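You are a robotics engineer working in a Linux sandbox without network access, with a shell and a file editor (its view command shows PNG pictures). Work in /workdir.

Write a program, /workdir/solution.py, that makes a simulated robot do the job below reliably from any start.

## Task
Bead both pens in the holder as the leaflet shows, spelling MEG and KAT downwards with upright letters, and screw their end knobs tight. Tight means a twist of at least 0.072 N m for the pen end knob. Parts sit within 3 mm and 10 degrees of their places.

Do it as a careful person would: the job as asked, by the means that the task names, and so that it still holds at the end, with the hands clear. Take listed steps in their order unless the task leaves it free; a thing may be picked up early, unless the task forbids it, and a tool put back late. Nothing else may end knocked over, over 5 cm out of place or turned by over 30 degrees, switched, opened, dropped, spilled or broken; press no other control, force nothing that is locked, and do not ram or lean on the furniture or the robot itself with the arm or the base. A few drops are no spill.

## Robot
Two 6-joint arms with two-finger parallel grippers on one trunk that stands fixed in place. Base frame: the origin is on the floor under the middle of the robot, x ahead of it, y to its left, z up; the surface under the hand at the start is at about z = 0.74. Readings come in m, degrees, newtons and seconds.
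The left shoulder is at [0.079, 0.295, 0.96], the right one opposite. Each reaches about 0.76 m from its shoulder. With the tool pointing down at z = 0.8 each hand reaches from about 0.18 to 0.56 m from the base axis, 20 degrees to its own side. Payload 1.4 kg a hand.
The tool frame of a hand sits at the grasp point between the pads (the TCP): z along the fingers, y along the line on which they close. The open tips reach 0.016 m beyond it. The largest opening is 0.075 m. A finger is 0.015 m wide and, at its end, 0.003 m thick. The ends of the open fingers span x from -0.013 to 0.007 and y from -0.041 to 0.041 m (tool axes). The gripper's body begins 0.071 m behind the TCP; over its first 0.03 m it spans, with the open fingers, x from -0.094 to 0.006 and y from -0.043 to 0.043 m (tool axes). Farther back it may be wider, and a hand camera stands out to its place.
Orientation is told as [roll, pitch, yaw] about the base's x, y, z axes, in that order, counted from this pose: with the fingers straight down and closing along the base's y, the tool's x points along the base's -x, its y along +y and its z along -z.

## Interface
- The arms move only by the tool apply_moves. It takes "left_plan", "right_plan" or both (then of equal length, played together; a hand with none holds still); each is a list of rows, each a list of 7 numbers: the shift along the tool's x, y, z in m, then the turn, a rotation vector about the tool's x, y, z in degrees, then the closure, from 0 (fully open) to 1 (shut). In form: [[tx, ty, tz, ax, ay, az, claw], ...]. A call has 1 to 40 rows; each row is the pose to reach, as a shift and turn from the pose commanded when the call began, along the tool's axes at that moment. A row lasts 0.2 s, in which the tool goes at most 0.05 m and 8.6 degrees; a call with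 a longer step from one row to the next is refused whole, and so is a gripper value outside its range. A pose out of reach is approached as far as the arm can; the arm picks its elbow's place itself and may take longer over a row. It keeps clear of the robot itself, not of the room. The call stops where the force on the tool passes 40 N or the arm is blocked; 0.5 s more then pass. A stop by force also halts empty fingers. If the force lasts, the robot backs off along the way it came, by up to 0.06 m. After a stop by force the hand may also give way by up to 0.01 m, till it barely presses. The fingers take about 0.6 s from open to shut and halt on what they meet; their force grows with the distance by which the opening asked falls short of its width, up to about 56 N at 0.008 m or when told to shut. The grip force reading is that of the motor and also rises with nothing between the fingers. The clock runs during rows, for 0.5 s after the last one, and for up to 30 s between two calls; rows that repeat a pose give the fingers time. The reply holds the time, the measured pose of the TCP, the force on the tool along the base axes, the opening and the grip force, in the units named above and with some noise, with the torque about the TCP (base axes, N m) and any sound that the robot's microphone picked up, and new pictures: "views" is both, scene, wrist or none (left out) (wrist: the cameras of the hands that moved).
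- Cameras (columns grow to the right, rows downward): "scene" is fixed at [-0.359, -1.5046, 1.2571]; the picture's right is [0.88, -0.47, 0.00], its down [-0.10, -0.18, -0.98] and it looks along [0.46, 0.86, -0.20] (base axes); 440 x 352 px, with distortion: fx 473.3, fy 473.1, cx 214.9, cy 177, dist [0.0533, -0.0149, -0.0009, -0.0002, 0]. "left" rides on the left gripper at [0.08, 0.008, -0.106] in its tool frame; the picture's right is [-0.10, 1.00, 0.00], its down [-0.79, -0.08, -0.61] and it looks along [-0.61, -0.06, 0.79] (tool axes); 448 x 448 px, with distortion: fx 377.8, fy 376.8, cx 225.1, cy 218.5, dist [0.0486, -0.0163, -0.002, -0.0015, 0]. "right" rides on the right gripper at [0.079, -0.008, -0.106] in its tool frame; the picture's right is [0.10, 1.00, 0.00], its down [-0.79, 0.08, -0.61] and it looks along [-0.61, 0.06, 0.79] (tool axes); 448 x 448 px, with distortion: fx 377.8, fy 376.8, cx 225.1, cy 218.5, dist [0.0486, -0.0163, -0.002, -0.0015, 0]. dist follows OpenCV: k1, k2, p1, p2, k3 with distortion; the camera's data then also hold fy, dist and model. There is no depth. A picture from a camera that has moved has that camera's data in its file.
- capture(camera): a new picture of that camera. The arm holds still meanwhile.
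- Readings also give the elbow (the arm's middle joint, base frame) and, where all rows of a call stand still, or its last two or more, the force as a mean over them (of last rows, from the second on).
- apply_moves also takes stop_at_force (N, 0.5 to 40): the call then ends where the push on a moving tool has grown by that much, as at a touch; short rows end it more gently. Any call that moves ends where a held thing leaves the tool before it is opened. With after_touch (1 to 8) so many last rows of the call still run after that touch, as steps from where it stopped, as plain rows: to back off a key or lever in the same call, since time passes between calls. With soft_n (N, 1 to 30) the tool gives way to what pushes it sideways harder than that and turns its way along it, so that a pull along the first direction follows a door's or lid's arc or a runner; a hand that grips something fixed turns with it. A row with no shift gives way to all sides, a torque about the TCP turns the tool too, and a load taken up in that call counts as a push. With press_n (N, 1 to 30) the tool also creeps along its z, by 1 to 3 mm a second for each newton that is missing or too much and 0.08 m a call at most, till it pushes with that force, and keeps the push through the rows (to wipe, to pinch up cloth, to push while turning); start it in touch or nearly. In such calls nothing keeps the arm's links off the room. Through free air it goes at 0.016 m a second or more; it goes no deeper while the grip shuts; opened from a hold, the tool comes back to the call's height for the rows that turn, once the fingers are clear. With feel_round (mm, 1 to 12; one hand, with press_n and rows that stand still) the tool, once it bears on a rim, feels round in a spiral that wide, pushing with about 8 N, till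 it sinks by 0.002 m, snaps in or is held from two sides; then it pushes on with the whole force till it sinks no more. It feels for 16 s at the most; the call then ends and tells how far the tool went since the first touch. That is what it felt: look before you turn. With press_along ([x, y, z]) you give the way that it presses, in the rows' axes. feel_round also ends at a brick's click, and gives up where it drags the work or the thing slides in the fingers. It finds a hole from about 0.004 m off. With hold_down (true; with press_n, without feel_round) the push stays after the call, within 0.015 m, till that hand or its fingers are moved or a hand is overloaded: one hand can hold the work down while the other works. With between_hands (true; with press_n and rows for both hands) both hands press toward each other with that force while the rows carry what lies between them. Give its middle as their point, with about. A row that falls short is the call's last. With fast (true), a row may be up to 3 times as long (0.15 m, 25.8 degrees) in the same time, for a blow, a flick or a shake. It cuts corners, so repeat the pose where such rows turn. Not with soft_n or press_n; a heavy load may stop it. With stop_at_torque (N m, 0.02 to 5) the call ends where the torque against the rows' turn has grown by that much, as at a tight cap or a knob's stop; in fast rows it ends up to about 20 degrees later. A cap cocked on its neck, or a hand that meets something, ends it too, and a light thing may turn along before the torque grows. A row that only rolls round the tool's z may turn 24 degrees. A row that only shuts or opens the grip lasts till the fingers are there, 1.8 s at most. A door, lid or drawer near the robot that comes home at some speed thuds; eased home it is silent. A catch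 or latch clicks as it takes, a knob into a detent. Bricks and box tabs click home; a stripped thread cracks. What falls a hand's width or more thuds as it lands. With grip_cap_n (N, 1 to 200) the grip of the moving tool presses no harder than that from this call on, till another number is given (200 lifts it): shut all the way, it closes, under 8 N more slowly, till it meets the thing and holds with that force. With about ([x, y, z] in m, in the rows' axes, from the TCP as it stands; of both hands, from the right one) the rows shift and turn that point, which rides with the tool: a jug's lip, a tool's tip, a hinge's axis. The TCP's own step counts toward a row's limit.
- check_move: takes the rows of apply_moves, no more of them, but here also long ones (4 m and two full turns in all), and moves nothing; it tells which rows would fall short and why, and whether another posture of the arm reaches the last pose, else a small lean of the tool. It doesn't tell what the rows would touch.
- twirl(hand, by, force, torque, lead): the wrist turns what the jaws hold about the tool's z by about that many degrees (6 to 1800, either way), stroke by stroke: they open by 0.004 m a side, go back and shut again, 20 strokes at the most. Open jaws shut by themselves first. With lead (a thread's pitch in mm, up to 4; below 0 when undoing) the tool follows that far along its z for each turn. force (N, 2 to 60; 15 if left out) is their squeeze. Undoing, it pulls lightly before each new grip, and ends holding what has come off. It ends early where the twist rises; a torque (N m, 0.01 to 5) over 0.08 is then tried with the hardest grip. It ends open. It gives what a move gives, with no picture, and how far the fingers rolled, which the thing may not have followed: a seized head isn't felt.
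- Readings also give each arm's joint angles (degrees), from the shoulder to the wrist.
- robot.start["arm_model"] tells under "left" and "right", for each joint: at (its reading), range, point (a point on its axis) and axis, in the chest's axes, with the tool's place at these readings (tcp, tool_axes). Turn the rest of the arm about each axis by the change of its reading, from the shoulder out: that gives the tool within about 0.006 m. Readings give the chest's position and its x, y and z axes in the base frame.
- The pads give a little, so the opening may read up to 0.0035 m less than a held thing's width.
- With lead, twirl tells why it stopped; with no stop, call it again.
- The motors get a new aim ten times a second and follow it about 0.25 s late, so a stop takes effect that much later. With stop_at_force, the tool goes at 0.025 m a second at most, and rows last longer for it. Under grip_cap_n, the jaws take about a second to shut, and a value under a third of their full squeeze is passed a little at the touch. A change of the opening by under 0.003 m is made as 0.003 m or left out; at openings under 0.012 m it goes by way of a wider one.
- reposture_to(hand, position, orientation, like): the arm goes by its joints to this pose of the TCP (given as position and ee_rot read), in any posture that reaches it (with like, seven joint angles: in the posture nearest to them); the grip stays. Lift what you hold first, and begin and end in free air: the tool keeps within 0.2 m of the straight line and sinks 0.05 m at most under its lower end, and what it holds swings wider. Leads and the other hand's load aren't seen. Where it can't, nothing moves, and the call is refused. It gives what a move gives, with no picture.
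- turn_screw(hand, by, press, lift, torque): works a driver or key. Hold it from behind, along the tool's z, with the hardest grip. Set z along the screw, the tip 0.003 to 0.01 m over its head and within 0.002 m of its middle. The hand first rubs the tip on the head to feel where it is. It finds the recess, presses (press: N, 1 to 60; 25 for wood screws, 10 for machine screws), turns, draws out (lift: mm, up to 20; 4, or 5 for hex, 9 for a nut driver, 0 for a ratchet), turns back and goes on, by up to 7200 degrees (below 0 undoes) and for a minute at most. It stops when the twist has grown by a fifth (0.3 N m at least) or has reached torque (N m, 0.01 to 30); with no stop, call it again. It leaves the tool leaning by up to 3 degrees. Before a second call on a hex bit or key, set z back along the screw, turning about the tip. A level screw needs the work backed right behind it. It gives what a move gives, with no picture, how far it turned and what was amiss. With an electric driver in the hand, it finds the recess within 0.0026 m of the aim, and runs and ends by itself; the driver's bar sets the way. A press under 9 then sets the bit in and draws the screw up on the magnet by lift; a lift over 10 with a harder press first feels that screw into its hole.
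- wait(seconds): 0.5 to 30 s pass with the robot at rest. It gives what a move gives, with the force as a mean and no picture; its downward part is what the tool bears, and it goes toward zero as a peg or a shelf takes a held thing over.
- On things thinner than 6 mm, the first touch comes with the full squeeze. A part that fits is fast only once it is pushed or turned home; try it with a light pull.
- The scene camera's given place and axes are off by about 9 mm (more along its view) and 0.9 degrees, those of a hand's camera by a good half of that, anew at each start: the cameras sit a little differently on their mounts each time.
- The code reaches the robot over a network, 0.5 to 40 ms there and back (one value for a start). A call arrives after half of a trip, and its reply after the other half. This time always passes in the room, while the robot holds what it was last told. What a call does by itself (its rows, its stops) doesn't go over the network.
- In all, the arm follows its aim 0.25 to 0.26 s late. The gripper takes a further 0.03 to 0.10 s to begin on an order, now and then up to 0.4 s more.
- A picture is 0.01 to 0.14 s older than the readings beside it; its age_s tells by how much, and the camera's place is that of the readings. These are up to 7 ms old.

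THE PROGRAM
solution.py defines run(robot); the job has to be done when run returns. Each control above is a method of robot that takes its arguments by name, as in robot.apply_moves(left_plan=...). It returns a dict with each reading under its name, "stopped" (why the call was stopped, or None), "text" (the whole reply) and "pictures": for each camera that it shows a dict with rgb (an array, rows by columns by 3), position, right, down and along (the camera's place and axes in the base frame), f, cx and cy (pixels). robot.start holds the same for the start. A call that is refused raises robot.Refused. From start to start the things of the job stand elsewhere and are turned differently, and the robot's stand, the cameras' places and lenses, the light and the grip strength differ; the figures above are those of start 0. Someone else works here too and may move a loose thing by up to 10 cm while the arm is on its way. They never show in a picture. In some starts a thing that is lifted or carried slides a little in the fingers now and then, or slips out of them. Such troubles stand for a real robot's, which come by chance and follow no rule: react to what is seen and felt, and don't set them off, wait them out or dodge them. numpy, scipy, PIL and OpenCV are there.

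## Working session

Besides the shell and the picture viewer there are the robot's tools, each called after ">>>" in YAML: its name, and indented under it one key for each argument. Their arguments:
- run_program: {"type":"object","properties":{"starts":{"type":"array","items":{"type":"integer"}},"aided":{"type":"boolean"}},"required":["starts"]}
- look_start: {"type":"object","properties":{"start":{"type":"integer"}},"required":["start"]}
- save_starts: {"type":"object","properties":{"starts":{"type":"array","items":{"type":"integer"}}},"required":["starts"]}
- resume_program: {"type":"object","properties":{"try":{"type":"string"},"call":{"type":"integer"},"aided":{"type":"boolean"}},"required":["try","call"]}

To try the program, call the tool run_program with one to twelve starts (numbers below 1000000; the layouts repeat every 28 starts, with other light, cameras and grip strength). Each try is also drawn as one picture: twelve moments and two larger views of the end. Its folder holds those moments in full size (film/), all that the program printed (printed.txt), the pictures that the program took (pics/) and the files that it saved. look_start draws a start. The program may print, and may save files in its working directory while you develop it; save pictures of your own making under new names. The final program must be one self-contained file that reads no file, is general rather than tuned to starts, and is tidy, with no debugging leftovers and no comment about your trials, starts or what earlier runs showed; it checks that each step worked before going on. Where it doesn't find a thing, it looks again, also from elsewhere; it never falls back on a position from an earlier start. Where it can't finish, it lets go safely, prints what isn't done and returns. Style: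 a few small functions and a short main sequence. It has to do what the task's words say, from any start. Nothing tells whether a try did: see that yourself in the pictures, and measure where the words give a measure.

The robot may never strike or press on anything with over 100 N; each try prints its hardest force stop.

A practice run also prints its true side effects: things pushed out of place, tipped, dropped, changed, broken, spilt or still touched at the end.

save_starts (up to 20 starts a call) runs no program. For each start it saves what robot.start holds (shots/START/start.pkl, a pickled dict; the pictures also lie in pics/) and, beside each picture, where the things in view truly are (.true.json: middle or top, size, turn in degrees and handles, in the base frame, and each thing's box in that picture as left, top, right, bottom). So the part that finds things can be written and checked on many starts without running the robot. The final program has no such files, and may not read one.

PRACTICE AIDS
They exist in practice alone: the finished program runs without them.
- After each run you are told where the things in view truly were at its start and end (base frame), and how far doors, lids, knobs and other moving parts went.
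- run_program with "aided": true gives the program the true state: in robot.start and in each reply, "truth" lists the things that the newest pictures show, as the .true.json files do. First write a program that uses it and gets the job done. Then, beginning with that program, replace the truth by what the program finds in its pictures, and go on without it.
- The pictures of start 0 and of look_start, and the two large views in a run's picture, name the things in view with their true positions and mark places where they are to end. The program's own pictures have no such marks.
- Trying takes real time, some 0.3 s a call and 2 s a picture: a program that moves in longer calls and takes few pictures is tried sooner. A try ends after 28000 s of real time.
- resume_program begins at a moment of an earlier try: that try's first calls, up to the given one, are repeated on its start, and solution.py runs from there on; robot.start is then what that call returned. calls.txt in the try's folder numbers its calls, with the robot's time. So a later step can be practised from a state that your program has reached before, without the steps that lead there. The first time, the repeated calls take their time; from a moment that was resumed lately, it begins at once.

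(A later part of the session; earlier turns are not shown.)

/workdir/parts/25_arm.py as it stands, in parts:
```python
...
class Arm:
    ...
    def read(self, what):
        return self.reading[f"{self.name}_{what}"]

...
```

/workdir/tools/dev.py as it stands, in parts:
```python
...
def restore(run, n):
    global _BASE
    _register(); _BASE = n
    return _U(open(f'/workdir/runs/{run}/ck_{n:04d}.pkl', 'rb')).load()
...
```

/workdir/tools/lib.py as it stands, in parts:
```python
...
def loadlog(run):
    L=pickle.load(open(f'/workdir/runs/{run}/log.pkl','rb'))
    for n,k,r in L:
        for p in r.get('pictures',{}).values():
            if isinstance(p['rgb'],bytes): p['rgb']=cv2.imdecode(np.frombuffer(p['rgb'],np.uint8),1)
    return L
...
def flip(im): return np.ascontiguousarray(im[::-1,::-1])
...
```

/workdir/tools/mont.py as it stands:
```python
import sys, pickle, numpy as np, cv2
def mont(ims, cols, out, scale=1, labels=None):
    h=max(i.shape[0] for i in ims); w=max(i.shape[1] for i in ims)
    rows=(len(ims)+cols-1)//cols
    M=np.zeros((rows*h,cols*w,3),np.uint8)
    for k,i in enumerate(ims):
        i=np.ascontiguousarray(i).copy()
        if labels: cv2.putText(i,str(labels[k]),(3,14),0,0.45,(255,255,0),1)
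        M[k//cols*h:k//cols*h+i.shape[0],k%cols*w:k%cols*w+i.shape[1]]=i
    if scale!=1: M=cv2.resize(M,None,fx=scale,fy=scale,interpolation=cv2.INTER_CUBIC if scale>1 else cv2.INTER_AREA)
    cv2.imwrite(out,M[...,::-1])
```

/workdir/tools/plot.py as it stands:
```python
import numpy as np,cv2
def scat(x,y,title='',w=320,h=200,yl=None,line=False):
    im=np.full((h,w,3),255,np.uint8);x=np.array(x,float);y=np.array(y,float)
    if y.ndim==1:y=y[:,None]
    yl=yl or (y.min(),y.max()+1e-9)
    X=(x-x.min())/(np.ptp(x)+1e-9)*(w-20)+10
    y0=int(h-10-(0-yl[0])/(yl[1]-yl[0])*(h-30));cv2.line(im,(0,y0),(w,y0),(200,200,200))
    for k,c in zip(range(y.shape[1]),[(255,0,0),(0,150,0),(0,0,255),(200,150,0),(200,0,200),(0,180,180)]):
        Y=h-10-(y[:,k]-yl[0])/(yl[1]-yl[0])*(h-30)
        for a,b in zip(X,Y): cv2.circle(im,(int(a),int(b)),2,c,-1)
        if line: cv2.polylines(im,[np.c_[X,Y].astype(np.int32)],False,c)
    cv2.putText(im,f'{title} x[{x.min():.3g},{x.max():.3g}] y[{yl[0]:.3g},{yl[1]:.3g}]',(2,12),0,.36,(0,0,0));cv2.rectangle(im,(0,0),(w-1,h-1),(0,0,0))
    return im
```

>>> resume_program:
  try: "012_start55"
  call: 63
  aided: true

```text
start 55: the program ran to its end; ended at 151 s after 79 calls; force stops 0; side effects: none; picture: runs/014_start55/film.png
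truly, at the start (base frame, m): pink pen middle [0.515, 0.157, 0.823], turned -108.0 degrees; white round bead middle [0.567, 0.06, 0.747], turned -146.0 degrees; green letter bead middle [0.355, -0.295, 0.747], turned -132.0 degrees; yellow letter bead middle [0.387, -0.197, 0.747], turned 137.0 degrees; red letter bead middle [0.427, 0.03, 0.747], turned -63.0 degrees; white round bead middle [0.638, -0.191, 0.747], turned -88.0 degrees; teal pen middle [0.45, 0.181, 0.823], turned -108.0 degrees; black round bead middle [0.388, 0.043, 0.747], turned 13.0 degrees; blue letter bead middle [0.31, -0.137, 0.747], turned -61.0 degrees; purple letter bead middle [0.627, -0.027, 0.747], turned 167.0 degrees; orange letter bead middle [0.644, -0.326, 0.747], turned 63.0 degrees; black round bead middle [0.576, -0.079, 0.747], turned -62.0 degrees; pen end knob middle [0.478, -0.161, 0.756], turned 76.0 degrees; pen end knob middle [0.468, -0.244, 0.756], turned 90.0 degrees; pen rack middle [0.482, 0.168, 0.76], turned -108.0 degrees; teal round bead middle [0.507, -0.168, 0.755], turned 90.0 degrees
truly, at the end (base frame, m): pink pen middle [0.506, 0.04, 0.823], turned -90.0 degrees; white round bead middle [0.567, 0.06, 0.747], turned -146.0 degrees; green letter bead middle [0.355, -0.295, 0.747], turned -132.0 degrees; yellow letter bead middle [0.387, -0.197, 0.747], turned 137.0 degrees; red letter bead middle [0.427, 0.03, 0.747], turned -63.0 degrees; white round bead middle [0.638, -0.191, 0.747], turned -88.0 degrees; teal pen middle [0.505, -0.04, 0.823], turned -90.0 degrees; black round bead middle [0.388, 0.043, 0.747], turned 13.0 degrees; blue letter bead middle [0.31, -0.137, 0.747], turned -61.0 degrees; purple letter bead middle [0.627, -0.027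, 0.747], turned 167.0 degrees; orange letter bead middle [0.644, -0.326, 0.747], turned 63.0 degrees; black round bead middle [0.576, -0.079, 0.747], turned -62.0 degrees; pen end knob middle [0.478, -0.161, 0.756], turned 76.0 degrees; pen end knob middle [0.468, -0.244, 0.756], turned 90.0 degrees; pen rack middle [0.482, 0.167, 0.76], turned -107.0 degrees; teal round bead middle [0.507, -0.168, 0.755], turned 90.0 degrees
real 128 s; pictures 18
```

```bash
cd /workdir; cut -c1-200 runs/014_start55/notes.txt | sed 's/  */ /g'; cat > tools/pics.py <<'E'
from lib import *
run=sys.argv[1];lo,hi=int(sys.argv[2]),int(sys.argv[3]);cols=int(sys.argv[4]) if len(sys.argv)>4 else 3;sc=float(sys.argv[5]) if len(sys.argv)>5 else 1
base=int(open(f'/workdir/runs/{run}/notes.txt').read().split(']')[0][1:]) if os.path.exists(f'/workdir/runs/{run}/base') else 0
L=loadlog(run);base=L[0][1].get('base',0)
P=[(i+base,flip(p['rgb']) if c!='scene' else p['rgb']) for i,(n,k,r) in enumerate(L) for c,p in r.get('pictures',{}).items() if i and lo<=i+base<=hi]
if len(sys.argv)>6: x0,y0,x1,y1=map(int,sys.argv[6].split(','));P=[(i,p[y0:y1,x0:x1]) for i,p in P]
mont([cv2.resize(p,None,fx=sc,fy=sc,interpolation=cv2.INTER_CUBIC if sc>1 else cv2.INTER_AREA) for i,p in P],cols,'/workdir/tmp/a.png',labels=[i for i,p in P])
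E
sed -i "s/    _register(); _BASE = n/    _register(); _BASE = n; _REC.log[0][1]['base'] = n/" tools/dev.py; python3 tools/pics.py 014_start55 0 42
```

```text
[63] teal 1.0842216116427523 [0.442 0.1769 0.8064] -17.778058106679755
[63] travel left [0.442 0.177 0.826] gap 33
[73] pen moved [ -3.3907 -3.2629 -0.1937 -22.2355 10.842 0. ] 0.7398642512909498
[76] grip 0.0102 51.1 [1.1, 0.7, 0.4] [[ 0.3899 0.5846 -0.7115 0.0398]
 [ 0.8652 -0.4971 0.0657 -0.0029]
 [-0.3153 -0.6412 -0.6996 0.0444]
 [ 0. 0. 0. 1. ]]
[77] lifted 0.0102 [1.2, 0.3, -4.7]
[78] in hand [-0.1061 0.4551 -0.006 -8.9005 3.0702 -0.8338] 1.0830173654354551 [{'name': 'teal pen', 'centre': [0.45, 0.175, 0.879], 'size': [0.011, 0.013, 0.155], 'yaw': -107.0, 'tilt': 2, 'foot_t
[78] travel left [ 0.497 -0.045 0.861] gap 12
[80] checkpoint over socket
[81] down [-0.3 2. 4.3] [-5.3, 6.6, 0.9] None
[82] down [0.2 0.6 0.4] [2.8, -2.7, 0.4] None
[84] down [-0.5 -0.1 -1.3] [0.8, -0.6, 1.3] None
[85] down [ 1.1 -0.1 -8.3] [0.4, -0.8, 1.8] None
[87] down [ -0.1 0.4 -10.8] [0.6, -1.5, -0.1] None
[88] down [ 0.2 0.4 -14. ] [-0.7, -0.9, 2.1] None
[89] down [ 0. 1. -20.6] [-4.8, 3.9, 1.6] None
[90] down [ -0.1 0.5 -23.5] [5.0, -5.5, -0.1] None
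[91] down [ -0.2 0.7 -27.1] [-6.6, 6.1, 1.3] None
[92] down [ -0.9 0.5 -30.6] [0.1, -0.1, 0.4] None
[93] down [ -0.8 0.5 -35.3] [-2.3, 1.9, 2.0] None
[94] down [ -0.6 0.4 -38.1] [-6.2, 5.5, 4.4] None
[97] [[-0.4985 -0.8668 0.0124 0.499 ]
 [ 0.8658 -0.4971 0.0566 -0.0465]
 [-0.0429 0.039 0.9983 0.7481]
 [ 0. 0. 0. 1. ]] [{'name': 'teal pen', 'centre': [0.505, -0.04, 0.823], 'size': [0.011, 0.013, 0.155], 'yaw': -90.0, 'tilt': 0, 'foot_top_z': [0.746, 0.901]}]
[99] pink 1.119729761158242 [0.5077 0.1535 0.8061] -17.804736968627623
[99] travel left [0.508 0.154 0.826] gap -7
[111] pen moved [-0.4004 1.3321 -0.5746 1.0671 3.7978 0. ] 1.6860687012204527
[119] grip 0.0102 51.0 [0.6, 0.0, -0.1] [[ 0.3584 0.6101 -0.7066 0.0395]
 [ 0.8649 -0.5019 0.0053 -0.0005]
 [-0.3514 -0.6131 -0.7076 0.045 ]
 [ 0. 0. 0. 1. ]]
[120] lifted 0.0102 [-4.0, 1.4, -0.6]
[121] in hand [-0.3696 0.2602 0.0437 -5.2456 18.4441 0.471 ] 1.5374138937547424 [{'name': 'pink pen', 'centre': [0.516, 0.156, 0.878], 'size': [0.011, 0.013, 0.155], 'yaw': -107.0, 'tilt': 1, 'foot
[121] travel left [0.496 0.035 0.861] gap 12
[123] checkpoint over socket
[124] down [0.6 0.9 4.2] [-4.1, 2.2, -0.2] None
[125] down [0.8 0.4 1.4] [-5.3, 3.4, 0.9] None
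[127] down [ 0.5 -0.6 -3.3] [-0.2, 0.2, 0.6] None
[128] down [ 1.1 -0.1 -6.2] [-0.5, 0.3, 1.1] None
[130] down [ -0.8 0.1 -12.3] [0.8, -0.7, 0.7] None
[131] down [ 0.2 0.1 -14.7] [1.4, -0.9, -0.3] None
[132] down [ 0.1 1.2 -18.8] [-0.6, -0.3, 1.0] None
[133] down [ -0.1 0.2 -23.6] [0.4, 0.5, 1.0] None
[134] down [ 0. 1.1 -26.4] [0.2, 0.0, 1.1] None
[135] down [ -0.1 0.5 -30.6] [-1.7, 2.7, 1.7] None
[136] down [ -0. 0.3 -36.4] [-1.8, 2.0, 1.5] None
[137] down [ -0.1 0.7 -40.2] [-0.1, 0.2, 1.5] None
[140] [[-0.4932 -0.8699 0.0005 0.4998]
 [ 0.8699 -0.4932 0.002 0.0353]
 [-0.0015 0.0015 1. 0.746 ]
 [ 0. 0. 0. 1. ]] [{'name': 'pink pen', 'centre': [0.506, 0.04, 0.823], 'size': [0.011, 0.013, 0.155], 'yaw': -90.0, 'tilt': 1, 'foot_top_z': [0.746, 0.901]}]
[142] checkpoint pens in
```

View /workdir/tmp/a.png

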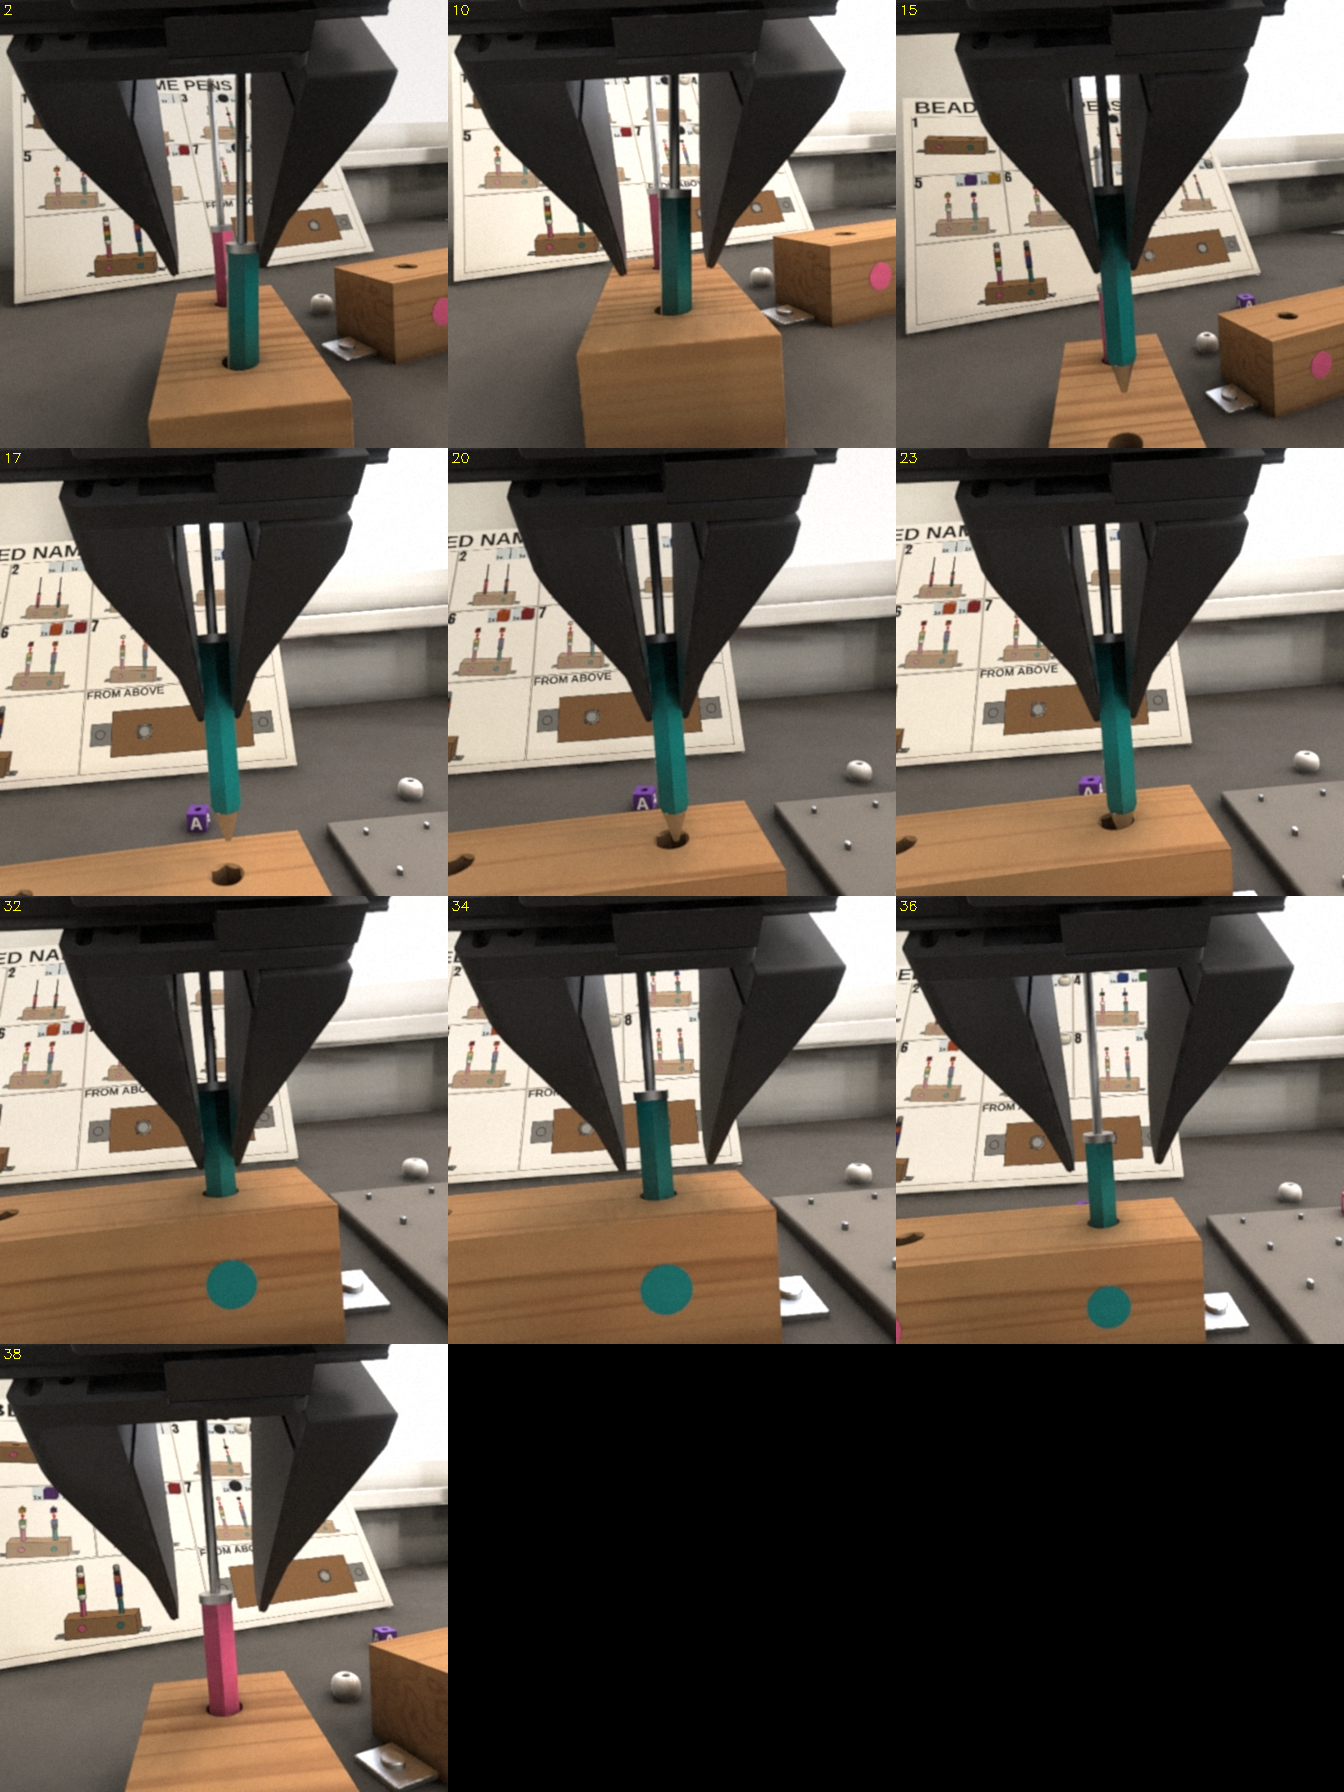

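```bash
cd /workdir && ls && wc -l parts/*.py tools/*.py
```

```text
__pycache__
parts
pics
runs
shots
solution.py
start0
tmp
tools
   23 parts/00_head.py
   84 parts/10_geom.py
   33 parts/20_kin.py
  101 parts/25_arm.py
   96 parts/30_shot.py
   44 parts/32_shapes.py
   56 parts/35_fit.py
  105 parts/40_calibrate.py
  174 parts/50_find.py
   60 parts/55_bench.py
   29 parts/58_survey.py
   53 parts/60_travel.py
   32 parts/70_pens.py
    2 parts/90_main.py
   61 tools/ba.py
   18 tools/ba2.py
   30 tools/base.py
   52 tools/dev.py
   14 tools/e1.py
   20 tools/e2.py
   28 tools/e3.py
   28 tools/e_grip.py
   12 tools/e_survey.py
   48 tools/fingerfit.py
   14 tools/gold0.py
   27 tools/gold1.py
    9 tools/gold2.py
    6 tools/gold3.py
   36 tools/kin.py
   61 tools/lib.py
   11 tools/mont.py
    7 tools/pics.py
   13 tools/plot.py
   57 tools/sfm.py
    5 tools/stat27.py
   12 tools/t1.py
    7 tools/t10.py
   11 tools/t11.py
   16 tools/t12.py
   17 tools/t13.py
   10 tools/t14.py
   17 tools/t15.py
    5 tools/t16.py
   19 tools/t17.py
   26 tools/t18.py
   17 tools/t19.py
   11 tools/t2.py
   26 tools/t20.py
   24 tools/t21.py
   15 tools/t22.py
   16 tools/t23.py
   11 tools/t24.py
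   16 tools/t25.py
    9 tools/t26.py
   17 tools/t27.py
   13 tools/t28.py
   14 tools/t29.py
   14 tools/t3.py
   14 tools/t30.py
    9 tools/t31.py
   10 tools/t32.py
   12 tools/t4.py
   12 tools/t5.py
    5 tools/t6.py
    8 tools/t7.py
   21 tools/t8.py
   15 tools/t9.py
 1898 total
```

```bash
cd /workdir && cat parts/00_head.py parts/10_geom.py parts/20_kin.py parts/25_arm.py
```

```text
"""Beads the two name pens as the leaflet shows and screws their end knobs tight.

Lengths are in metres and angles in radians. A pose is a 4 x 4 matrix in the base frame.
"""
from copy import copy
from dataclasses import dataclass, field
from functools import cached_property
from itertools import combinations, product

import cv2
import numpy as np
from scipy.optimize import least_squares
from scipy.spatial.transform import Rotation

MM, DEG = 1e-3, np.pi / 180
X, Y, Z = np.eye(3)
TABLE = 0.74


class Trouble(Exception):
    """A step that could not be done."""


# ---------------------------------------------------------------- geometry

def turn(axis, angle):
    return Rotation.from_rotvec(np.multiply.outer(angle, axis)).as_matrix()


def pose(place=(0, 0, 0), axes=np.eye(3)):
    result = np.zeros(np.broadcast_shapes(np.shape(place)[:-1], np.shape(axes)[:-2]) + (4, 4))
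    result[..., :3, :3], result[..., :3, 3], result[..., 3, 3] = axes, place, 1
    return result


def carry(frame, points):
    """Points given in a frame (or in each of many frames), in the frame's parent."""
    return points @ np.swapaxes(frame[..., :3, :3], -1, -2) + frame[..., None, :3, 3]


def inverse(frame):
    return np.linalg.inv(frame)


def rotation_vector(axes):
    return Rotation.from_matrix(axes).as_rotvec()


def shifted(frame, changes):
    """A pose shifted along the base's axes and turned about its own origin."""
    return pose(frame[:3, 3] + changes[..., :3], Rotation.from_rotvec(changes[..., 3:]).as_matrix() @ frame[:3, :3])


def difference(start, end):
    """The change that takes one pose to another."""
    return np.r_[end[:3, 3] - start[:3, 3], rotation_vector(end[:3, :3] @ start[:3, :3].T)]


def between(start, end, count):
    return shifted(start, np.linspace(0, 1, count + 1)[1:, None] * difference(start, end))


def raised(frame, height):
    return pose(height * Z) @ frame


def yaw_of(frame):
    return np.arctan2(frame[1, 0], frame[0, 0])


def unit(vectors):
    return vectors / np.linalg.norm(vectors, axis=-1, keepdims=True)


def wrap(angle, period=2 * np.pi):
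    return (angle + period / 2) % period - period / 2


DOWN = np.diag([-1.0, 1.0, -1.0])


def aim(heading, tilt, roll=0.0):
    """Tool axes with the fingers tilted from straight down towards a heading."""
    return turn(Z, heading) @ turn(Y, -np.asarray(tilt)) @ turn(Z, roll) @ DOWN


@dataclass
class Box:
    pose: np.ndarray
    half: np.ndarray

    def distance(self, points):
        beyond = np.abs((points - self.pose[:3, 3]) @ self.pose[:3, :3]) - self.half
        return np.linalg.norm(np.maximum(beyond, 0), axis=-1) + np.minimum(beyond.max(-1), 0)

    def hides(self, points, eye):
        start, rays = (eye - self.pose[:3, 3]) @ self.pose[:3, :3], (points - eye) @ self.pose[:3, :3] + 1e-12
        inner = np.sign(rays) * (self.half - 2 * MM)
        enters, leaves = ((-inner - start) / rays).max(-1), ((inner - start) / rays).min(-1)
        return (enters < np.minimum(leaves, 1)) & (leaves > 0)


def box_round(frame, parts):
    low, high = np.vstack(parts).min(0), np.vstack(parts).max(0)
    return Box(frame @ pose((low + high) / 2), (high - low) / 2)


# ---------------------------------------------------------------- the arms

SHOULDER, UPPER_ARM, FOREARM, WRIST = 0.02 * X, 0.264 * Z, 0.245 * X + 0.06 * Z, -0.074 * Z
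HAND = np.array([-0.044, 0, -0.1663])
JOINT_AXES = (Z, Y, Y, Y, X, Z)
JOINT_RANGE = np.array([[-140, -86, -75, -176.5, -85, -115], [140, 116, 83, -3.5, 85, 115]]) * DEG


def links(base, joints):
    """The frames of the six joints and of the tool, for one posture or many."""
    offsets = (base, SHOULDER, UPPER_ARM, FOREARM, WRIST, 0 * Z)
    frames = [np.eye(4)]
    for offset, axis, angle in zip(offsets, JOINT_AXES, np.moveaxis(joints, -1, 0)):
        frames.append(frames[-1] @ pose(offset, turn(axis, angle)))
    return frames[1:] + [frames[-1] @ pose(HAND, DOWN)]


def posture(base, tool):
    """The joint angles, elbow up, for one tool pose or many; NaN where it is too far."""
    axes = tool[..., :3, :3] @ DOWN
    wrist = tool[..., :3, 3] - axes @ HAND - base
    swing = np.arctan2(wrist[..., 1], wrist[..., 0])
    pitch, side, roll = Rotation.from_matrix(turn(Z, -swing) @ axes).as_euler("YXZ").T
    out = np.hypot(wrist[..., 0], wrist[..., 1]) - SHOULDER[0] - WRIST[2] * np.sin(pitch)
    up = wrist[..., 2] - WRIST[2] * np.cos(pitch)
    upper, fore = UPPER_ARM[2], np.linalg.norm(FOREARM)
    cosine = (out ** 2 + up ** 2 - upper ** 2 - fore ** 2) / (2 * upper * fore)
    bend = np.arccos(np.where(cosine <= 1, cosine, np.nan))
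    shoulder = np.arctan2(out, up) - np.arctan2(fore * np.sin(bend), upper + fore * np.cos(bend))
    elbow = bend - np.arctan2(FOREARM[0], FOREARM[2])
    return np.stack([swing, shoulder, elbow, pitch - shoulder - elbow, side, roll], -1)


OPENING = 75 * MM
ROW_SHIFT, ROW_TURN = 36 * MM, 7 * DEG


class Arm:
    """One arm: its last readings, its calibration and its moves, all in true poses."""

    def __init__(self, robot, name):
        self.robot, self.name, self.reading = robot, name, robot.start
        self.side = 1 if name == "left" else -1
        self.base = np.array(robot.start["chest position"]) + [0.06, 0.3 * self.side, 0]
        self.offsets, self.sag, self.stand = np.zeros(6), np.zeros(6), np.eye(4)
        camera = robot.start["pictures"][name]
        axes = Rotation.from_matrix(np.c_[camera["right"], camera["down"], camera["along"]]).as_matrix()
        self.mount = inverse(self.told) @ pose(camera["position"], axes)
        self.claw, self.balance, self.screens = 0.0, np.ones(3), []

    def read(self, what):
        return self.reading[f"{self.name}_{what}"]

    @property
    def motors(self):
        angles = np.delete(self.read("joint angles"), 2) - [0, 0, 90, 90, 90, 0]
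        return angles * [-self.side, 1, 1, 1, self.side, self.side] * DEG

    @property
    def told(self):
        """The tool's pose as the motors tell it."""
        axes = Rotation.from_euler("xyz", self.read("ee_rot"), degrees=True).as_matrix()
        return pose(self.read("position"), axes @ DOWN)

    @property
    def tool(self):
        return self.correction(self.motors) @ self.told

    def bend(self, joints):
        """How far the joints truly lie from their readings: offsets, and sag under the hand's weight."""
        frames = links(self.base, joints)
        levers = [np.cross(frame[..., :3, :3] @ axis, frames[-1][..., :3, 3] - frame[..., :3, 3])[..., 2]
                  for frame, axis in zip(frames, JOINT_AXES)]
        return self.offsets - self.sag * np.stack(levers, -1)

    def correction(self, motors, play=0.0):
        true = self.stand @ links(self.base, motors + self.bend(motors) + play)[-1]
        return true @ inverse(links(self.base, motors)[-1])

    def motors_for(self, tools):
        joints = np.nan_to_num(posture(self.base, inverse(self.stand) @ tools), nan=np.pi)
        return joints - self.bend(joints)

    def reaches(self, tools):
        motors = self.motors_for(tools)
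        return ((motors > JOINT_RANGE[0]) & (motors < JOINT_RANGE[1])).all(-1)

    def play(self, steps, claws=None, **options):
        """Plays rows, given as poses seen from the tool; returns why they were stopped, or None."""
        claws = [self.claw] * len(steps) if claws is None else claws
        rows = np.c_[steps[:, :3, 3], rotation_vector(steps[:, :3, :3]) / DEG, claws]
        self.reading = self.robot.apply_moves(**{f"{self.name}_plan": rows.tolist()}, **options)
        self.claw = float(claws[-1])
        return self.reading["stopped"]

    def follow(self, motors, pace=1.0, **options):
        """Goes through postures that lie close together, at a share of the greatest pace."""
        tools = links(self.base, motors)[-1]
        tools = np.concatenate([self.told[None], tools])
        steps = inverse(tools[:-1]) @ tools[1:]
        effort = np.maximum(np.linalg.norm(steps[:, :3, 3], axis=1) / ROW_SHIFT,
                            np.linalg.norm(rotation_vector(steps[:, :3, :3]), axis=1) / ROW_TURN)
        total = np.r_[0, np.cumsum(effort)]
        picks = np.searchsorted(total, np.linspace(0, total[-1], int(total[-1] / pace) + 2)[1:] - 1e-9)
        for part in np.array_split(picks, len(picks) // 40 + 1):
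            stopped = self.play(inverse(self.told) @ tools[part], **options)
            if stopped:
                return stopped

    def glide(self, tool, **options):
        """Goes to a pose by the joints."""
        return self.follow(np.linspace(self.motors, self.motors_for(tool), 200), **options)

    def line(self, tool, pace=0.25, **options):
        """Goes straight to a pose."""
        return self.follow(self.motors_for(between(self.tool, tool, 200)), pace, **options)

    def settle(self, tool, within=0.6 * MM, tries=8):
        """Goes straight to a pose, and nudges the tool while the soft joints leave it off; its height counts half."""
        self.line(tool)
        for _ in range(tries):
            change = difference(self.tool, tool)
            if np.linalg.norm(change[:3] * [1, 1, 0.5]) < within:
                break
            self.line(shifted(self.tool, 0.6 * change))

    def open_to(self, width, rows=1, **options):
        return self.play(np.tile(np.eye(4), (rows, 1, 1)), [1 - width / OPENING] * rows, **options)

    def look(self):
        self.play(np.eye(4)[None], views="wrist")
        return Shot(self, self.reading["pictures"][self.name])
```

```bash
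cd /workdir && cat parts/30_shot.py parts/32_shapes.py parts/35_fit.py
```

```text
# ---------------------------------------------------------------- pictures

def sample(picture, pixels):
    pixels = np.asarray(pixels, np.float32)
    values = cv2.remap(picture, pixels.reshape(-1, pixels.shape[-2], 2), None, cv2.INTER_LINEAR)
    return values.reshape(pixels.shape[:-1] + picture.shape[2:])


class Shot:
    """A picture of a hand camera, with the arm's state when it was taken."""

    def __init__(self, arm, picture):
        self.arm, self.motors, self.told, self.width = arm, arm.motors, arm.told, arm.read("grip_width")
        self.rgb = np.asarray(picture["rgb"], np.uint8)
        self.lens = np.array([[picture["f"], 0, picture["cx"]], [0, picture["fy"], picture["cy"]], [0, 0, 1]])
        self.distortion, self.screens = np.asarray(picture["dist"], float), arm.screens
        self.place()

    def place(self, play=0.0):
        self.tool = self.arm.correction(self.motors, play) @ self.told

    @property
    def camera(self):
        return self.tool @ self.arm.mount

    @property
    def eye(self):
        return self.camera[:3, 3]

    def from_hand(self):
        """The same shot with the tool's frame in place of the base frame."""
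        view = copy(self)
        view.tool, view.screens = np.eye(4), []
        return view

    def pixels(self, points):
        seen = (points - self.eye) @ self.camera[:3, :3]
        x, y = np.moveaxis(np.clip(seen[..., :2] / np.maximum(seen[..., 2:], MM), -1.2, 1.2), -1, 0)
        k1, k2, p1, p2, _ = self.distortion
        r2 = x * x + y * y
        radial = 1 + k1 * r2 + k2 * r2 * r2
        bent = [x * radial + 2 * p1 * x * y + p2 * (r2 + 2 * x * x), y * radial + 2 * p2 * x * y + p1 * (r2 + 2 * y * y)]
        return np.stack(bent, -1) * np.diag(self.lens)[:2] + self.lens[:2, 2]

    def sights(self, pixels):
        """The directions of pixels in the camera's frame."""
        flat = cv2.undistortPoints(np.reshape(pixels, (-1, 1, 2)).astype(float), self.lens, self.distortion)[:, 0]
        return unit(np.c_[flat, np.ones(len(flat))])

    @cached_property
    def lab(self):
        return cv2.cvtColor(np.float32(self.rgb * self.arm.balance / 255), cv2.COLOR_RGB2Lab)

    @cached_property
    def spottiness(self):
        """How well each pixel is ringed by edges that face it from about a bead's radius."""
        reach = np.moveaxis(np.mgrid[-16:17, -16:17], 0, -1)[..., ::-1]
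        sides = []
        for x, y, _ in ring(1, corners=12):
            facing = np.sqrt(np.maximum(self.slopes @ np.float32([x * x - y * y, 2 * x * y, y * y - x * x]), 0))
            ray = np.exp(-((reach @ [x, y] - 8.5) / 4.5) ** 4 - (reach @ [-y, x] / 2) ** 2)
            sides.append(np.log1p(cv2.filter2D(facing, -1, ray / ray.sum()).clip(0)))
        return np.sort(sides, 0)[:6].mean(0)

    @cached_property
    def slopes(self):
        smooth = cv2.GaussianBlur(self.lab, (0, 0), 0.7)
        dx, dy = cv2.Scharr(smooth, -1, 1, 0) / 32, cv2.Scharr(smooth, -1, 0, 1) / 32
        return np.dstack([(dx * dx).sum(2), 2 * (dx * dy).sum(2), (dy * dy).sum(2)])

    def edges(self, pixels, normals):
        """The energy of the edges across the normals at some pixels; that of the grain is under 1."""
        x, y = normals.T
        energy = (sample(self.slopes, pixels) * np.c_[x * x, x * y, y * y]).sum(-1)
        return np.maximum(energy, 0) / 4

    @cached_property
    def clear(self):
        """Where the picture is free of the gripper."""
        mask = np.ones(self.rgb.shape[:2], np.uint8)
        for part in both_fingers(FINGER, self.width) + PALM:
            hull = cv2.convexHull(self.pixels(carry(self.tool, part)).astype(np.float32))
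            cv2.fillConvexPoly(mask, np.round(hull).astype(np.int32), 0)
        return cv2.erode(mask, np.ones((9, 9), np.uint8), borderValue=0)

    def sees(self, points):
        seen = sample(self.clear, self.pixels(points)) > 0
        for box in self.screens:
            seen &= ~box.hides(points, self.eye)
        return seen

    def on_level(self, pixels, height):
        rays = self.sights(pixels) @ self.camera[:3, :3].T
        return self.eye + rays * (height - self.eye[2]) / np.minimum(rays[:, 2:], -1e-3)


# ---------------------------------------------------------------- shapes, as lists of convex parts

def ring(radius, height=0.0, corners=24):
    angles = np.arange(corners) * 2 * np.pi / corners
    return np.c_[radius * np.cos(angles), radius * np.sin(angles), np.full(corners, height)]


def lathed(*profile, corners=24):
    return np.vstack([ring(radius, height, corners) for radius, height in profile])


def block(length, width, low, high):
    return np.array(list(product((-length / 2, length / 2), (-width / 2, width / 2), (low, high))))


def in_mm(*parts):
    return [part * MM for part in parts]


HOLES = [ring(2.65, 7), ring(2.65, -7)]
CUBE = in_mm(block(14, 14, -7, 7), block(14, 14, 7, 7), block(14, 14, -7, -7), *HOLES)
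ROUND = in_mm(lathed(*[(np.sqrt(8.5 ** 2 - z ** 2), z) for z in np.linspace(-7, 7, 9)]), *HOLES)
KNOB = in_mm(lathed((7, -8), (7, 3), (6, 5.5), (3.5, 7.3), (0, 8)), ring(7, -8))
# A pen has its origin at its foot; the blocks have theirs in the middle of their tops.
PEN_LENGTH, COLLAR = 155 * MM, 78 * MM
PEN = in_mm(lathed((6.35, 40), (6.35, 76), corners=6), ring(6.25, 78), lathed((2, 78), (2, 149)), lathed((2, 149), (2, 153.5), (1, 155)))
SOCKETS, RACK_HOLES = np.array([40 * Y, -40 * Y]) * MM, np.array([35 * Y, -35 * Y]) * MM
HOLDER = in_mm(block(50, 150, -46, 0), block(50, 150, 0, 0), *[ring(6.9, corners=6) + socket / MM for socket in SOCKETS])
RACK = in_mm(block(60, 130, -40, 0), block(60, 130, 0, 0))
BOARD = in_mm(block(152, 152, -6, 0), block(152, 152, 0, 0))

FINGER_EDGES = in_mm(np.array([[6.4, 2.5, 13.9], [6.35, 7.4, -13.4]]), np.array([[6.35, 7.4, -13.4], [6.2, 22.6, -49.6]]),
                     np.array([[6.4, -0.3, 13.9], [-3.2, 0, 14.4], [-15.7, 0, 1.8], [-32.4, 1.2, -16.4], [6.4, 1, -16.6]]))
FINGER = in_mm(np.array([[6.4, 2.5, 13.9], [6.4, -0.3, 13.9], [-3.2, 0, 14.4], [-3.2, 2.5, 14.4], [6.4, 7.4, -13.4],
                         [6.4, 0.8, -13.4], [-29.5, 1, -13.4], [-29.5, 6, -13.4]]),
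               np.array([[6.4, 7.4, -13.4], [6.4, 0.8, -13.4], [-29.5, 1, -13.4], [-29.5, 6, -13.4], [6.2, 25, -55],
                         [6.2, 25, -75], [6.2, 3.5, -75], [-72, 3.5, -60], [-72, 20, -60]]))
PALM = in_mm(np.array(list(product((-60, 8), (-48, 48), (-100, -67)))))


def both_fingers(parts, width):
    return [(part + width / 2 * Y) * [1, side, 1] for part in parts for side in (1, -1)]


# ---------------------------------------------------------------- fitting shapes to edges

def outline(shot, parts, frame, most=90):
    """Points along the outlines of a shape's parts, in its own frame, and the normals there in the picture."""
    points, normals = [], []
    for part in parts:
        pixels = shot.pixels(carry(frame, part))
        corners = cv2.convexHull(pixels.astype(np.float32), returnPoints=False)[:, 0]
        corners = np.r_[corners, corners[0]]
        sides = np.diff(pixels[corners], axis=0)
        way = np.r_[0, np.cumsum(np.linalg.norm(sides, axis=1))]
        stops = np.linspace(0, way[-1], int(np.clip(way[-1] / 1.5, 8, most)), endpoint=False)
        points.append(np.stack([np.interp(stops, way, column) for column in part[corners].T], -1))
        normals.append(unit(sides[np.searchsorted(way, stops, "right") - 1] @ [[0, -1], [1, 0]]))
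    points, normals = np.vstack(points), np.vstack(normals)
    seen = shot.sees(carry(frame, points))
    return points[seen], normals[seen]


def fit(shots, parts, guess, doubt, reach=2.0, wobble=0.6, most=90):
    """The pose near a guess that lays a shape's outlines on the edges in the shots, and their mean strength.

    doubt is the spread of the guess, as six numbers or as independent rows of shift and turn. Edges are
    sought within reach pixels at first, and each shot as a whole may lie off by wobble pixels.
    """
    doubt = np.diag(doubt) if np.ndim(doubt) == 1 else np.asarray(doubt)
    size, probes = len(doubt), np.linspace(-2.5, 2.5, 21)[:, None]
    state, nudges = np.zeros(size + 2 * len(shots)), np.r_[np.zeros((1, size)), 0.01 * np.eye(size)]
    for blur in np.r_[np.geomspace(reach, 0.6, int(4 + 4 * np.log(reach / 0.6))), 0.6, 0.6]:
        frames = shifted(guess, (state[:size] + nudges) @ doubt)
        pull, stiffness, strengths = -state, np.eye(len(state)), [np.zeros(1)]
        for k, shot in enumerate(shots):
            points, normals = outline(shot, parts(shot) if callable(parts) else parts, frames[0], most)
            if not len(points):
                continue
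            own = slice(size + 2 * k, size + 2 * k + 2)
            pixels = shot.pixels(carry(frames, points)) + wobble * state[own]
            rates = np.zeros((len(points), len(state)))
            rates[:, :size], rates[:, own] = ((pixels[1:] - pixels[0]) * normals).sum(-1).T / 0.01, wobble * normals
            energy = shot.edges(pixels[0] + blur * probes[..., None] * normals, normals)
            belief = (1 + energy) * np.exp(-probes ** 2 / 2)
            belief /= belief.sum(0)
            middle = (belief * probes).sum(0)
            sharpness = np.clip(1 - (belief * (probes - middle) ** 2).sum(0), 0.3, 1)
            pull = pull + rates.T @ middle / blur
            stiffness = stiffness + (rates.T * sharpness) @ rates / blur ** 2
            strengths.append(0.5 * np.log1p(energy[10]))
        state = state + np.linalg.solve(stiffness, pull)
    return shifted(guess, state[:size] @ doubt), np.concatenate(strengths).mean()


def upright(across, up=0.0, yaw=0.0, lean=0.0):
    """The doubt about a standing thing's pose."""
    return np.array([across, across, up, lean, lean, yaw])
```

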